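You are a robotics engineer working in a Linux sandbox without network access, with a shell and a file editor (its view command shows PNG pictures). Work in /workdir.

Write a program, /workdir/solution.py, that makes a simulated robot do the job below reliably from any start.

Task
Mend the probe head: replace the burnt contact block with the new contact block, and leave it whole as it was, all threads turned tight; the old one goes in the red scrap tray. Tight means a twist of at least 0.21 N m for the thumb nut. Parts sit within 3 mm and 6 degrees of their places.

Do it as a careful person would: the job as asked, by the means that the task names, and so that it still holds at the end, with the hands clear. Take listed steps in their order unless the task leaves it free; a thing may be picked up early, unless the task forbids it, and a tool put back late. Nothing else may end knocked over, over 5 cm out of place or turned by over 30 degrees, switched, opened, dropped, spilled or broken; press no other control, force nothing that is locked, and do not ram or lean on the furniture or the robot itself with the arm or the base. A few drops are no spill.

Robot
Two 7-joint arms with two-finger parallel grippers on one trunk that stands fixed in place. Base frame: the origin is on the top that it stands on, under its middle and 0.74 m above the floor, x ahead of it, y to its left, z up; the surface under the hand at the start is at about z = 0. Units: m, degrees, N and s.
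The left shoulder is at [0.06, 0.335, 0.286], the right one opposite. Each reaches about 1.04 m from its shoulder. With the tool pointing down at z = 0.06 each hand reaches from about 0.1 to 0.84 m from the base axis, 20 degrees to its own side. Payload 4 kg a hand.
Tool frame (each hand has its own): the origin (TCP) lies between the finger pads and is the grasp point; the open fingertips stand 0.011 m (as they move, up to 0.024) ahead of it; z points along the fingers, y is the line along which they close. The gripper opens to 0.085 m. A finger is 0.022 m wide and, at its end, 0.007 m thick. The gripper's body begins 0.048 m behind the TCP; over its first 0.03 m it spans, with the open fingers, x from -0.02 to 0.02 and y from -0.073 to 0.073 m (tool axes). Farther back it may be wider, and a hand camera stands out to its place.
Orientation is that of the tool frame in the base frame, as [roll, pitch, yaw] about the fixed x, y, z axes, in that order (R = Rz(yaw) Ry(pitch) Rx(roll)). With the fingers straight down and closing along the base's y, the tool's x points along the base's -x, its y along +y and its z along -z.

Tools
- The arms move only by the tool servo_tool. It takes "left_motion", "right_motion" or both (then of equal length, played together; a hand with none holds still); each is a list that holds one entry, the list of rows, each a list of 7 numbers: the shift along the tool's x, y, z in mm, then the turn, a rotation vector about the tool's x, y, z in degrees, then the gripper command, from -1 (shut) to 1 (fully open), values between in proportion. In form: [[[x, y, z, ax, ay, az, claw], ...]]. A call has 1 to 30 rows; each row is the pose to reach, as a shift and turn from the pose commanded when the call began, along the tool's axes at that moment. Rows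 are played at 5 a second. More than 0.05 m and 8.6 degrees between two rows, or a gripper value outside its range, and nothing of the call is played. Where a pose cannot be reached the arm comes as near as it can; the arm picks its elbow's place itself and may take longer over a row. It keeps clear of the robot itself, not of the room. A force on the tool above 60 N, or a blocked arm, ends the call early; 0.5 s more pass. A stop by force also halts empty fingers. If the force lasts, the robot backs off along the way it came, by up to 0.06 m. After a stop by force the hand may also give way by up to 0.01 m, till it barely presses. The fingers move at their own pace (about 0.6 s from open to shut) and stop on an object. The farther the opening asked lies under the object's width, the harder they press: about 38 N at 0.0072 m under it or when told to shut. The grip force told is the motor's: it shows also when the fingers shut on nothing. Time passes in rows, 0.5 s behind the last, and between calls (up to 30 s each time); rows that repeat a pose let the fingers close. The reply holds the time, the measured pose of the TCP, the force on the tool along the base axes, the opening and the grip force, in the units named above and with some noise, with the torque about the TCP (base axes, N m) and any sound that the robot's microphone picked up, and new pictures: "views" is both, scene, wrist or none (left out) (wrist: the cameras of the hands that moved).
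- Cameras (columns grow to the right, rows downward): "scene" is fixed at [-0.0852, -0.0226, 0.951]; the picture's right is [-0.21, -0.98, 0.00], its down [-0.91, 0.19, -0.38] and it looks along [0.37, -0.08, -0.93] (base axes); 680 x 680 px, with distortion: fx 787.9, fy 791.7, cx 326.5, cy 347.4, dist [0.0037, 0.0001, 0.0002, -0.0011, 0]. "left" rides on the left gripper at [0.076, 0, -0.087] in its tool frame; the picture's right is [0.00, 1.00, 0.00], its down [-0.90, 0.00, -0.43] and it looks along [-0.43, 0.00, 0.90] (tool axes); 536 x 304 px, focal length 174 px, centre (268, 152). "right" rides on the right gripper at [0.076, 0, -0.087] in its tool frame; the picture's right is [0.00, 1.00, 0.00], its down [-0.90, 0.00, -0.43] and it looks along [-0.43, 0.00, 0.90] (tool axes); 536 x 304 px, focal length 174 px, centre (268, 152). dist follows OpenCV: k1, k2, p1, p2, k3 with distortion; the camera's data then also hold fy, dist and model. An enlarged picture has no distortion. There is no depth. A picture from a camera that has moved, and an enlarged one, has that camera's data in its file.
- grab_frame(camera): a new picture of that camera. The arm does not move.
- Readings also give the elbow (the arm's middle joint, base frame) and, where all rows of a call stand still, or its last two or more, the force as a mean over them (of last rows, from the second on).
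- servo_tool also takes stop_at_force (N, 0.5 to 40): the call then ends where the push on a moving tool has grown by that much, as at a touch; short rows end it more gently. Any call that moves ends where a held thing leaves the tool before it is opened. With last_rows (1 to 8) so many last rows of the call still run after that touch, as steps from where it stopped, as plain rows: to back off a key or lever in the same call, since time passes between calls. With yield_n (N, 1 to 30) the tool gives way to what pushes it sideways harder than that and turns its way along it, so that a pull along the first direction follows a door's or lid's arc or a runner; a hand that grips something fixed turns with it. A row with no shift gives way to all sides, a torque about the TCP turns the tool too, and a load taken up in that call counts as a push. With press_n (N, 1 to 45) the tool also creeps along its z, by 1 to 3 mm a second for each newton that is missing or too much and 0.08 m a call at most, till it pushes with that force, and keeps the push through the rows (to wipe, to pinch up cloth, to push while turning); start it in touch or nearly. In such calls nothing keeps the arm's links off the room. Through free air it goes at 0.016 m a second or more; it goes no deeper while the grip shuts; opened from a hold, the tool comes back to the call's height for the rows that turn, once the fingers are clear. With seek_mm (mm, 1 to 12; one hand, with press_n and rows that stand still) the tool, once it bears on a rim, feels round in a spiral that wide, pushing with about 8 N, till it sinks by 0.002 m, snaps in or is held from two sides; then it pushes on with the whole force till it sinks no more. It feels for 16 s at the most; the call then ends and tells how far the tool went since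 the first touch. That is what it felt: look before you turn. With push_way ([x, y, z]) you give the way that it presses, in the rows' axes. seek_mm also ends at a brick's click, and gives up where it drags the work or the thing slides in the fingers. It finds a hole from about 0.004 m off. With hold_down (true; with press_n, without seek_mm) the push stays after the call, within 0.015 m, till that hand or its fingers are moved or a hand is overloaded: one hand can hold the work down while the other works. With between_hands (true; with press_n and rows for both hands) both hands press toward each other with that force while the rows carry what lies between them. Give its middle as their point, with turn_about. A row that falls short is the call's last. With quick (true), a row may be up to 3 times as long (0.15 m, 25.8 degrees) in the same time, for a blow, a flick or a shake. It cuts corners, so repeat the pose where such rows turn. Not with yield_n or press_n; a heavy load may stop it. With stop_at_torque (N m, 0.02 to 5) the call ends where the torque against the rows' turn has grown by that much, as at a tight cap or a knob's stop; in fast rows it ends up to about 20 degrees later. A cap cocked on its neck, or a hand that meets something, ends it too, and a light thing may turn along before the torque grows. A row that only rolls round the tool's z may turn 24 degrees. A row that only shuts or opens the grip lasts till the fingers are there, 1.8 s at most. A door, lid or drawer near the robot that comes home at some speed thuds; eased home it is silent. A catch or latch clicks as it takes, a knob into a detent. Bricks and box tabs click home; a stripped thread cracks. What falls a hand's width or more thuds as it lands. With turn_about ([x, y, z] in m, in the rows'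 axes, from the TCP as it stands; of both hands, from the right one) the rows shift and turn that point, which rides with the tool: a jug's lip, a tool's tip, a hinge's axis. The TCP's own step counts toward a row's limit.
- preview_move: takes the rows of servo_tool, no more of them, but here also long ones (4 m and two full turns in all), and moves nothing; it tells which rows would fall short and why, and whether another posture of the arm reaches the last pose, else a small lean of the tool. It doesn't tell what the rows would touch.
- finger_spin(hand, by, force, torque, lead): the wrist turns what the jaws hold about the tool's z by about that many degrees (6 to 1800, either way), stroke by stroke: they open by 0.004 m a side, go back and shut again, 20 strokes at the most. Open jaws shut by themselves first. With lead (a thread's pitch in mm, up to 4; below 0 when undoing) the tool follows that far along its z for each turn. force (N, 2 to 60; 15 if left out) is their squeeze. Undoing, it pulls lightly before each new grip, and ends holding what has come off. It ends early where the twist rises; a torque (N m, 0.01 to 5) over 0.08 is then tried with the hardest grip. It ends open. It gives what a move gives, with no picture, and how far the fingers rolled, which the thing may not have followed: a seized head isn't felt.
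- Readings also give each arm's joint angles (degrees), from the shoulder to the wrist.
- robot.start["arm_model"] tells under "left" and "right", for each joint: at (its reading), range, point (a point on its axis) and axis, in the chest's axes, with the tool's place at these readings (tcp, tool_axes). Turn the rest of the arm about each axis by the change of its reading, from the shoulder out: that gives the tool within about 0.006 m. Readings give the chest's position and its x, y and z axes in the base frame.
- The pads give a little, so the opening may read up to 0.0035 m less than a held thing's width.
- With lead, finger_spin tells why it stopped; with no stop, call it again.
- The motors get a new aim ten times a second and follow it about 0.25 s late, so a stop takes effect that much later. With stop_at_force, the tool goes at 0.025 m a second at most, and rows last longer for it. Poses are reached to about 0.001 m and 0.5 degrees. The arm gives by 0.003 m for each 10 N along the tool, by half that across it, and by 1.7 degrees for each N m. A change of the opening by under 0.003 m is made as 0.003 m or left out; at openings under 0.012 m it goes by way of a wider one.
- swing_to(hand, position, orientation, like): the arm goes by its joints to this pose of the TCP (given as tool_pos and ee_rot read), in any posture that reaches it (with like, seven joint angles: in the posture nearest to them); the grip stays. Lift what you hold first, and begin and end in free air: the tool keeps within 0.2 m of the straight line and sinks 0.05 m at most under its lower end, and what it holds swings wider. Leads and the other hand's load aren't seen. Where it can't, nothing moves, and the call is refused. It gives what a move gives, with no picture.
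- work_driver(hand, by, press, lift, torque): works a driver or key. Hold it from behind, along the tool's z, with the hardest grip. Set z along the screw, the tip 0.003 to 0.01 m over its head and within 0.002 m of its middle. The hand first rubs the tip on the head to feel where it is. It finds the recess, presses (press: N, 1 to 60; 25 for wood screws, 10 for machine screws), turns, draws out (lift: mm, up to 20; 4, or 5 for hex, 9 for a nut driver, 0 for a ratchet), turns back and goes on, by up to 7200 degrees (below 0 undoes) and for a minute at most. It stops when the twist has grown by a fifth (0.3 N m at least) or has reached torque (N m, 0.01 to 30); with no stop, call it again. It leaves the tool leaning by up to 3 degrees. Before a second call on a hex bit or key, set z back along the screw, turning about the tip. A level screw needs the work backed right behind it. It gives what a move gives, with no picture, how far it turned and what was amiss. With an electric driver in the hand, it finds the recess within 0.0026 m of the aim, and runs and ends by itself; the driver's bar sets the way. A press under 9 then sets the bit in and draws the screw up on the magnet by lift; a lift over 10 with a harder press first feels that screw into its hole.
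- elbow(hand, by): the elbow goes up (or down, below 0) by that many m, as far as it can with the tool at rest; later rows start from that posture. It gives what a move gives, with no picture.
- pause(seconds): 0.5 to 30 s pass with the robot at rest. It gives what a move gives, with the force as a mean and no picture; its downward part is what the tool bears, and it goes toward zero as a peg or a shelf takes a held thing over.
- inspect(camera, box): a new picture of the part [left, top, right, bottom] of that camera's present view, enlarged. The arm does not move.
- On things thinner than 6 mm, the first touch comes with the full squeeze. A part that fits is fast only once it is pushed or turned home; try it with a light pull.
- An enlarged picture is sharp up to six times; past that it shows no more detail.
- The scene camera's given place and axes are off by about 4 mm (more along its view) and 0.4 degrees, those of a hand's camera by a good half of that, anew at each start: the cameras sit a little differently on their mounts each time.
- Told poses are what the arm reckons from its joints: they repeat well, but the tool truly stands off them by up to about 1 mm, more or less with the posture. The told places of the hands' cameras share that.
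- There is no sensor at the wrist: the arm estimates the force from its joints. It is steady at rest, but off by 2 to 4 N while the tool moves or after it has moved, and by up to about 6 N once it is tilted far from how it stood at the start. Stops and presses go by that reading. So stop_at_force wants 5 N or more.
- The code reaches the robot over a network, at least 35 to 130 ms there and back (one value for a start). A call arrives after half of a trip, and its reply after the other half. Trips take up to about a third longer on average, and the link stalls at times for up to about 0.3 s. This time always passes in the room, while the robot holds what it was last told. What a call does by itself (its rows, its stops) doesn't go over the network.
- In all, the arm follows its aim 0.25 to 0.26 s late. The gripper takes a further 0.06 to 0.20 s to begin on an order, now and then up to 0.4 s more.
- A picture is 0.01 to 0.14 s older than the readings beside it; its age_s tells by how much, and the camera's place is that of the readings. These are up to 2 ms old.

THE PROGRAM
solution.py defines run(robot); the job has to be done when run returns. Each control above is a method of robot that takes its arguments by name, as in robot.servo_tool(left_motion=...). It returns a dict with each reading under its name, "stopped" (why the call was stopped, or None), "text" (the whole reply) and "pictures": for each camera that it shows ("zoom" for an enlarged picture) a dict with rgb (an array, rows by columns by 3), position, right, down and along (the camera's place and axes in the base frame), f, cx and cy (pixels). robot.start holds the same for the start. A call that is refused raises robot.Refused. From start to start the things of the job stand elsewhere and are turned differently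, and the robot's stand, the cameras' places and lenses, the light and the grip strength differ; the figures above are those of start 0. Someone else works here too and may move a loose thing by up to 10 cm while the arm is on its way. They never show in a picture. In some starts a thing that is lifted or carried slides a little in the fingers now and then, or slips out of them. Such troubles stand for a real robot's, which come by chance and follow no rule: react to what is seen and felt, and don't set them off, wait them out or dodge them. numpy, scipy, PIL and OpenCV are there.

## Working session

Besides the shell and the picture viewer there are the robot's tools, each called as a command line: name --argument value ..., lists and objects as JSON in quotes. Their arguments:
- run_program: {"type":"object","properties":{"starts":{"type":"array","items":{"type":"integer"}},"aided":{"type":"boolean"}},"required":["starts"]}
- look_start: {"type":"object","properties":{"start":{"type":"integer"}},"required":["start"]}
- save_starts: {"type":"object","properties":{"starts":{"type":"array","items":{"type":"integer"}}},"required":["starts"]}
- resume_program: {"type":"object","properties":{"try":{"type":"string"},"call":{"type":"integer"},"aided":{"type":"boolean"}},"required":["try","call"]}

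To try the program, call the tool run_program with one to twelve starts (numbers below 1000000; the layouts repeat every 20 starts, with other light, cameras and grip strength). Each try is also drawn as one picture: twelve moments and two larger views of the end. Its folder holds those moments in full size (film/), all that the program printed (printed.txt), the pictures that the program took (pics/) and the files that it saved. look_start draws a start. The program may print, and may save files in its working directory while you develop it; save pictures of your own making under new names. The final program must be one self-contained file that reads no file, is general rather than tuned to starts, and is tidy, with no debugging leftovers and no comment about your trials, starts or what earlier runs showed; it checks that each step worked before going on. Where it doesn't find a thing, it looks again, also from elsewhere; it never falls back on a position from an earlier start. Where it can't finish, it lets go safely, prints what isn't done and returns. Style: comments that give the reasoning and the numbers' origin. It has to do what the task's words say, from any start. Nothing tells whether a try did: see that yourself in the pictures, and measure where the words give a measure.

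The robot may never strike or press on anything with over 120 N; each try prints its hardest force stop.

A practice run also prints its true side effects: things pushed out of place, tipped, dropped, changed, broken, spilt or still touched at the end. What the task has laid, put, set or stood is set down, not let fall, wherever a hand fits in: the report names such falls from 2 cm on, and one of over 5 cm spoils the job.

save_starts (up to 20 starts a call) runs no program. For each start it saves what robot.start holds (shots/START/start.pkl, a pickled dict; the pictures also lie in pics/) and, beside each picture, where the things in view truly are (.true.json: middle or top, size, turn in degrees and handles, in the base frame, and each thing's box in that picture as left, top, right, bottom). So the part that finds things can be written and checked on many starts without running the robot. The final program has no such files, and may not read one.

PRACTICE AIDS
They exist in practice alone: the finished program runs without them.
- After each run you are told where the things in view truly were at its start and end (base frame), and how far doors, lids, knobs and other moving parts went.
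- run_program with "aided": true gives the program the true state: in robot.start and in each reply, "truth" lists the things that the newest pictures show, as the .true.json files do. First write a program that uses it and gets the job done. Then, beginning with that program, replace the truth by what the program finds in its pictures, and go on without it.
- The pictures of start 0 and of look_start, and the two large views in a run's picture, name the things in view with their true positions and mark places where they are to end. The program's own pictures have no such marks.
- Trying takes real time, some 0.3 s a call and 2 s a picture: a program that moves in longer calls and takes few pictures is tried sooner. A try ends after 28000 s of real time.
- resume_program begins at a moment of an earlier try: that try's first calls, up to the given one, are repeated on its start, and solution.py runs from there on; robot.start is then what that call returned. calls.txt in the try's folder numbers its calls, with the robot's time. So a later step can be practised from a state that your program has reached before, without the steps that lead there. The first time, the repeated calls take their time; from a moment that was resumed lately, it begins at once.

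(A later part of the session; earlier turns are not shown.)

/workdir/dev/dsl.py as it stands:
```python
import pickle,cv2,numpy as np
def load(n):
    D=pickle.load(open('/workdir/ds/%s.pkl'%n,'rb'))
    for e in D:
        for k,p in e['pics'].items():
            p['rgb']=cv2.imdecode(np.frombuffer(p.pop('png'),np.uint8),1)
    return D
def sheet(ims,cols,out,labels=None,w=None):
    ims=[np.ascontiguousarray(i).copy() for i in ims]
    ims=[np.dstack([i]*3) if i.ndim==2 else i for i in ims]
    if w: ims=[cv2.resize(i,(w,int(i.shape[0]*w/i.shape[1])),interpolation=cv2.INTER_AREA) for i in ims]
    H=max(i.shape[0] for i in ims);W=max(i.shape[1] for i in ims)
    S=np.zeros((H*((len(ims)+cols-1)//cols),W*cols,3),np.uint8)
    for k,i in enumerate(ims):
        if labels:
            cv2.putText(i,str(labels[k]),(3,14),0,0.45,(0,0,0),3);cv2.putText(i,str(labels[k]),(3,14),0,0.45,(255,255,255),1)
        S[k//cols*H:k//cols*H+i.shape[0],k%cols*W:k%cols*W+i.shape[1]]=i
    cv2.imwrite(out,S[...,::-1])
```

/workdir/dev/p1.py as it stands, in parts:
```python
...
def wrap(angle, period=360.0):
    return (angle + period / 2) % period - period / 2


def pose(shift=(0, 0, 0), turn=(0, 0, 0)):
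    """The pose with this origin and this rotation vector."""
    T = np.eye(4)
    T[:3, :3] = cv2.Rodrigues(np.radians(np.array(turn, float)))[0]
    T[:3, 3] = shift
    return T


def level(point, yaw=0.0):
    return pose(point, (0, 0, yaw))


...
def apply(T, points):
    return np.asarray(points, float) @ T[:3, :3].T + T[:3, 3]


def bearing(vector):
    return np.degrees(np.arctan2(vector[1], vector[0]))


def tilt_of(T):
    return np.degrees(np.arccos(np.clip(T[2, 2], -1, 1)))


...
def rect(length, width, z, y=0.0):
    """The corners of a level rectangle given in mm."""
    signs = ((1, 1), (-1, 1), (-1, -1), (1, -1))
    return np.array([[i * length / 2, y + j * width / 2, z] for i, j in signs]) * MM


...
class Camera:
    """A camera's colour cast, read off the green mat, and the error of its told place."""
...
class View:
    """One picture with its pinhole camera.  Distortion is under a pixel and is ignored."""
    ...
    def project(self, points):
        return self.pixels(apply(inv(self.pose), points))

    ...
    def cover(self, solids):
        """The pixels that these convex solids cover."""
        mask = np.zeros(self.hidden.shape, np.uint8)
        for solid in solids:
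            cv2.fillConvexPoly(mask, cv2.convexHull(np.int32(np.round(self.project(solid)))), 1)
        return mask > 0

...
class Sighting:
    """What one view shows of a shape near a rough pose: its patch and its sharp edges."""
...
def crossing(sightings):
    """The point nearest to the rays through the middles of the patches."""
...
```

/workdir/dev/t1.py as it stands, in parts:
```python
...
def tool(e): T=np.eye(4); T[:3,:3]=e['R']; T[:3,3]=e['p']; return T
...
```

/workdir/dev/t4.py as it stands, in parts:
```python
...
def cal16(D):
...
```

View /tmp/a.png

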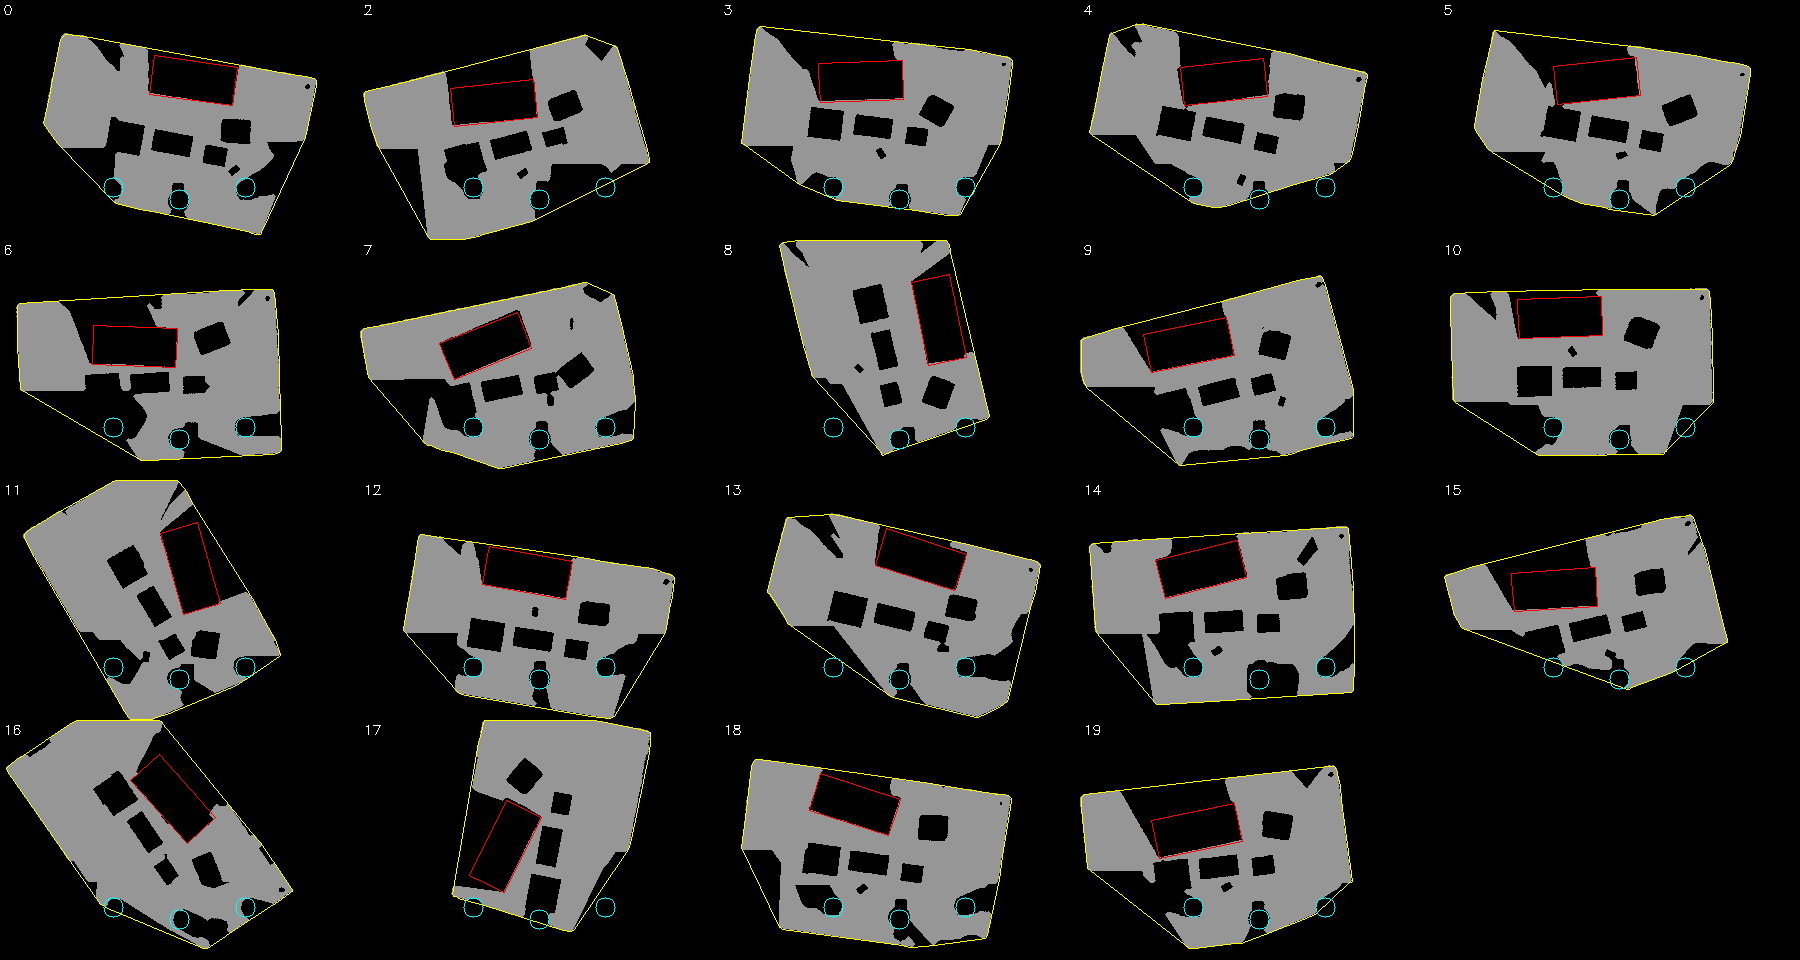

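```bash
cd /workdir/dev; cat > t7.py <<'E'
from dsl import *; import t4; from t1 import pic,tool; from p1 import *; import json,time,types,sys
np.set_printoptions(precision=1,suppress=True,linewidth=200)
def fingers(T,gap):
    g=gap/MM/2; tip=np.sqrt(57**2-(g-6.3)**2)-33
    return [apply(T,np.vstack(F)*[1,s,1]) for s in (-1,1) for F in ([rect(23,9,tip,g+4),rect(23,9,tip-38,g+4)],[rect(28,12,tip-20,g+11),rect(40,60,-60,g/2+40)])]
ims=[];lab=[]
for n in (0,4,5,10):
    D=load('016_start%d'%n); cs,E,H=t4.cal16(D)
    cam=Camera(types.SimpleNamespace(start={'pictures':D[0]['pics']}),D[0]['side']); cam.error=E
    def view(e):
        v=View(pic(e),cam); v.hidden=v.cover(fingers(tool(e),e['gap'])); return v
    def draw(s,T):
        im=s.view.rgb.copy(); im[s.view.hidden]//=2
        cv2.drawContours(im,cv2.findContours(np.uint8(s.patch),cv2.RETR_LIST,1)[0],-1,(0,255,255))
        for S in s.shape.solids: cv2.polylines(im,[cv2.convexHull(np.int32(s.view.project(apply(T,S))*16))],True,(255,0,255),1,cv2.LINE_AA,4)
        for p in np.int32(np.round(s.edges)): cv2.circle(im,tuple(map(int,p)),1,(255,255,255),-1)
        return im
    for i,e in enumerate(D):
        for name,sh,zg,tag in (('thumb nut',NUT,0.018,'held'),('new contact block',NEW_BLOCK,0.0225,'held mid'),('burnt contact block',BURNT_BLOCK,0.0225,'held mid'),('clamp plate',PLATE,0.02,'held mid')):
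            t0=time.time()
            def tru(P): return min([t for t in e['truth'] if t['name']==name and 'centre' in t],key=lambda t:norm((t['centre']-P)[:2]))
            if e['tag']==name+' '+tag:
                T=tool(e)@pose([0,0,zg],[180,0,0]); S=[Sighting(view(e),sh,T,0.012)]
                q,T=fit(S,[T@level([0,0,0],y) for y in ((0,15) if sh is NUT else (0,))],(3,1,6,4,8,10))
            elif e['tag'] in (name+' look',name+' put'):
                t=tru(e['p']); T=level(np.array(t['centre'])+[0.005,0.004,0.003],t['yaw']+8)
                S=[Sighting(view(x),sh,T,0.025) for x in (D[i:i+2] if 'look' in e['tag'] else [e])]
                if 'look' in e['tag']: c=crossing(S); q,T=fit(S,[level(c,y)@pose(turn=r) for r in sh.rests for y in range(0,360,30)],(10,10,10,20,20,30))
                else: q,T=fit(S,[T],(10,10,10,20,20,30))
            else: continue
            t=tru(T[:3,3]); print(n,e['tag'][:5],e['tag'][-5:],'%.2f'%q,tool(e)[:3,:3].T@(T[:3,3]-t['centre'])/MM,'yaw %.1f tilt %.1f/%d'%(wrap(bearing(T[:,0])-t['yaw'],sh.period),tilt_of(T),t['tilt']),'%.1fs'%(time.time()-t0))
            if sh is BURNT_BLOCK or (sh is not NUT and n in (5,)): ims.append(draw(S[0],T)); lab.append('%d %.2f'%(n,q))
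sheet(ims,4,'/tmp/a.png',lab)
E
python3 t7.py | paste - - | cut -c1-200
```

```text
8 [-0.4  0.   0.5  2.2 -0.9 -3.   0.1 -0.1 -0.1] 0.09104796169598545	0 thumb  held 0.89 [ 0.4 -0.1 -0.3] yaw 0.1 tilt 0.5/0 0.0s
0 thumb t put 0.88 [-0.1  0.3 -0.5] yaw 0.6 tilt 0.8/0 0.0s	0 thumb  held 0.94 [ 0.5 -0.1  0.4] yaw -0.0 tilt 1.0/1 0.0s
0 thumb t put 0.87 [ 1.  -0.  -1.4] yaw -0.0 tilt 0.2/0 0.0s	0 clamp  look 0.77 [-0.5 -0.1 -0.6] yaw -0.1 tilt 2.4/1 0.4s
0 clamp d mid 0.91 [-1.1  0.7  0.4] yaw -0.1 tilt 0.4/1 0.0s	0 clamp e put 0.85 [-0.4  0.3  1.3] yaw -0.1 tilt 1.0/0 0.0s
0 burnt  look 0.88 [-0.3 -0.1 -0.2] yaw -0.2 tilt 0.2/0 1.4s	0 burnt d mid 0.74 [-0.  -0.4  0.2] yaw 0.4 tilt 0.8/2 0.0s
0 burnt k put 0.75 [-5.5 -0.1  5.1] yaw 0.0 tilt 2.1/0 0.1s	0 new c  look 0.90 [-0.3  0.1  0.5] yaw 0.1 tilt 0.5/0 1.3s
0 new c  look 0.89 [-0.1  0.2  0.1] yaw 0.1 tilt 0.5/0 1.4s	0 new c  look 0.90 [ 0.1 -0.  -0.1] yaw 0.1 tilt 0.6/0 1.4s
0 new c  look 0.89 [-0.   0.1  0.1] yaw 0.1 tilt 0.5/0 1.4s	8 [ 0.2 -0.   0.4  0.4 -1.  -1.  -0.2 -0.1 -0.1] 0.06692135614519737
4 thumb  look 0.96 [-0.1 -0.3 -0.1] yaw -0.1 tilt 0.3/0 0.6s	4 thumb  held 0.91 [ 0.5  0.5 -1. ] yaw 0.3 tilt 0.4/0 0.0s
4 thumb t put 0.96 [-0.6 -0.2 -1. ] yaw -0.4 tilt 0.2/0 0.0s	4 thumb  held 0.92 [-0.2 -0.  -0.6] yaw -0.8 tilt 0.1/0 0.0s
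4 thumb t put 0.96 [-0.1  0.1 -1.3] yaw 0.1 tilt 0.5/0 0.0s	4 clamp  look 0.76 [-1.1  0.6  0.3] yaw 0.5 tilt 0.5/0 0.5s
4 clamp d mid 0.90 [-0.9 -0.1  0.6] yaw -0.3 tilt 1.0/1 0.0s	4 clamp e put 0.82 [-1.  -0.5 -0.4] yaw 0.2 tilt 1.4/0 0.0s
4 burnt  look 0.88 [-0.3  0.   0.2] yaw 0.3 tilt 0.3/0 1.3s	4 burnt d mid 0.62 [ 0.3  0.  -1.2] yaw 0.1 tilt 0.7/0 0.0s
4 burnt k put 0.79 [-3.8 -0.3 -2.5] yaw -0.5 tilt 10.2/0 0.0s	4 new c  look 0.86 [-0.6 -0.7 -0.1] yaw 0.2 tilt 0.5/0 1.4s
4 new c d mid 0.59 [ 0.2  0.3 -1.6] yaw -0.3 tilt 1.8/0 0.0s	4 new c k put 0.78 [ 0.7 -0.5 -0.8] yaw 0.2 tilt 6.7/0 0.0s
4 clamp  look 0.85 [-1.4  0.   1.1] yaw 0.1 tilt 0.3/0 0.4s	4 clamp d mid 0.75 [-1.2 -0.1  0.4] yaw -0.1 tilt 0.1/0 0.0s
4 clamp e put 0.80 [-0.1  0.3 -0. ] yaw 0.0 tilt 0.6/0 0.0s	4 thumb  look 0.98 [-1.2 -0.1  0.7] yaw -0.8 tilt 0.8/0 0.7s
4 thumb  held 0.93 [ 0.1 -0.2 -0.4] yaw -0.0 tilt 0.3/1 0.0s	4 thumb  look 0.98 [-0.1  0.4 -0.7] yaw 0.4 tilt 0.1/0 0.5s
4 thumb  held 0.92 [ 0.3 -0.1 -0. ] yaw 0.1 tilt 0.4/0 0.0s	8 [-0.7  0.8  0.  -0.4 -0.4 -3.5 -0.2  0.2  0. ] 0.061732578059132515
5 thumb  held 0.97 [ 0.2  0.3 -0.3] yaw 0.5 tilt 0.4/0 0.0s	5 thumb t put 0.84 [ 0.2  1.1 -0.7] yaw 0.7 tilt 0.3/0 0.0s
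5 thumb  held 0.97 [ 0.4  0.8 -0.4] yaw -0.2 tilt 0.7/1 0.0s	5 thumb t put 0.92 [-0.1  0.7 -0.6] yaw -0.2 tilt 0.4/0 0.0s
5 clamp  look 0.77 [ 0.3 -0.   0.2] yaw -0.1 tilt 1.3/0 0.4s	5 clamp d mid 0.87 [-0.2  0.8  0.4] yaw 0.1 tilt 0.7/0 0.0s
5 clamp e put 0.78 [ 4.1  0.6 -2.2] yaw -0.3 tilt 2.8/0 0.0s	5 burnt  look 0.89 [0.7 0.4 0.2] yaw 0.2 tilt 0.2/0 1.3s
5 burnt d mid 0.71 [ 1.1  0.4 -0.2] yaw 0.0 tilt 0.4/0 0.0s	5 burnt k put 0.77 [-4.3  1.1  0.6] yaw 0.3 tilt 7.6/0 0.0s
5 new c  look 0.88 [0.8 0.8 0.7] yaw -0.4 tilt 0.4/0 1.3s	5 new c d mid 0.63 [ 0.9  0.9 -1.1] yaw -0.1 tilt 0.8/0 0.0s
5 new c k put 0.86 [ 0.6  0.5 -0.3] yaw 0.0 tilt 0.4/0 0.0s	5 clamp  look 0.83 [ 0.8  0.4 -0.4] yaw -0.1 tilt 2.8/0 0.5s
5 clamp d mid 0.82 [-1.1  0.9  0.9] yaw 0.1 tilt 0.3/1 0.0s	5 clamp e put 0.78 [ 1.3  1.6 -1.5] yaw -0.1 tilt 0.4/0 0.0s
5 thumb  look 0.88 [ 0.9  1.  -0.3] yaw 0.5 tilt 0.4/0 0.5s	5 thumb  held 0.92 [-0.3  0.4 -0.3] yaw 1.0 tilt 7.1/7 0.0s
5 thumb  look 0.92 [0.2 0.3 0.1] yaw 0.4 tilt 0.3/0 0.7s	5 thumb  held 0.90 [-0.3  0.5  0.3] yaw 0.0 tilt 0.4/1 0.0s
8 [ 0.1  0.   0.1  0.8 -2.8 -1.5 -0.2  0.  -0. ] 0.12350674705591727	10 thumb  held 0.93 [-0.2  0.4 -0.5] yaw 0.1 tilt 0.3/0 0.0s
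10 thumb t put 0.76 [ 0.3 -0.3 -1.7] yaw 0.4 tilt 0.4/0 0.0s	10 thumb  held 0.97 [-0.4  0.1 -0.6] yaw -0.1 tilt 0.4/0 0.0s
10 thumb t put 0.85 [ 0.3 -0.5 -1.2] yaw -0.5 tilt 0.2/0 0.0s	10 clamp  look 0.77 [-0.4 -0.3 -0.2] yaw -0.6 tilt 2.6/0 0.4s
10 clamp d mid 0.89 [-1.  -0.3  0.7] yaw -0.5 tilt 1.0/1 0.0s	10 clamp e put 0.84 [-1.1 -0.   0.8] yaw -0.2 tilt 0.3/0 0.0s
10 burnt  look 0.84 [-0.1 -0.  -0.9] yaw -0.6 tilt 0.3/0 1.3s	10 burnt d mid 0.58 [ 0.4  0.1 -1. ] yaw 0.1 tilt 0.3/0 0.0s
10 burnt k put 0.75 [-4.4 -0.3  6.8] yaw -0.5 tilt 11.7/0 0.0s	10 new c  look 0.89 [-0.3  0.3  0.7] yaw 0.3 tilt 0.6/0 1.3s
10 new c d mid 0.66 [ 0.   0.4 -1.7] yaw 0.2 tilt 0.6/1 0.0s	10 new c k put 0.80 [-0.2  0.1 -0.1] yaw -0.3 tilt 0.1/0 0.0s
10 clamp  look 0.86 [-0.4  0.2 -0.3] yaw -0.3 tilt 2.1/0 0.4s	10 clamp d mid 0.78 [0.1 0.2 0.4] yaw -0.1 tilt 0.2/0 0.0s
10 clamp e put 0.84 [-1.1 -0.2  0.8] yaw -0.2 tilt 0.7/0 0.0s	10 thumb  look 0.96 [-1.  -0.2  1. ] yaw 0.3 tilt 1.4/0 0.7s
10 thumb  held 0.92 [ 0.3 -0.8  0.2] yaw -0.2 tilt 0.8/1 0.0s	10 thumb  look 0.97 [ 0.1 -0.3 -0.8] yaw -0.2 tilt 0.1/0 0.5s
10 thumb  held 0.92 [ 0.4 -0.7  0.3] yaw 0.1 tilt 0.2/0 0.0s	
```

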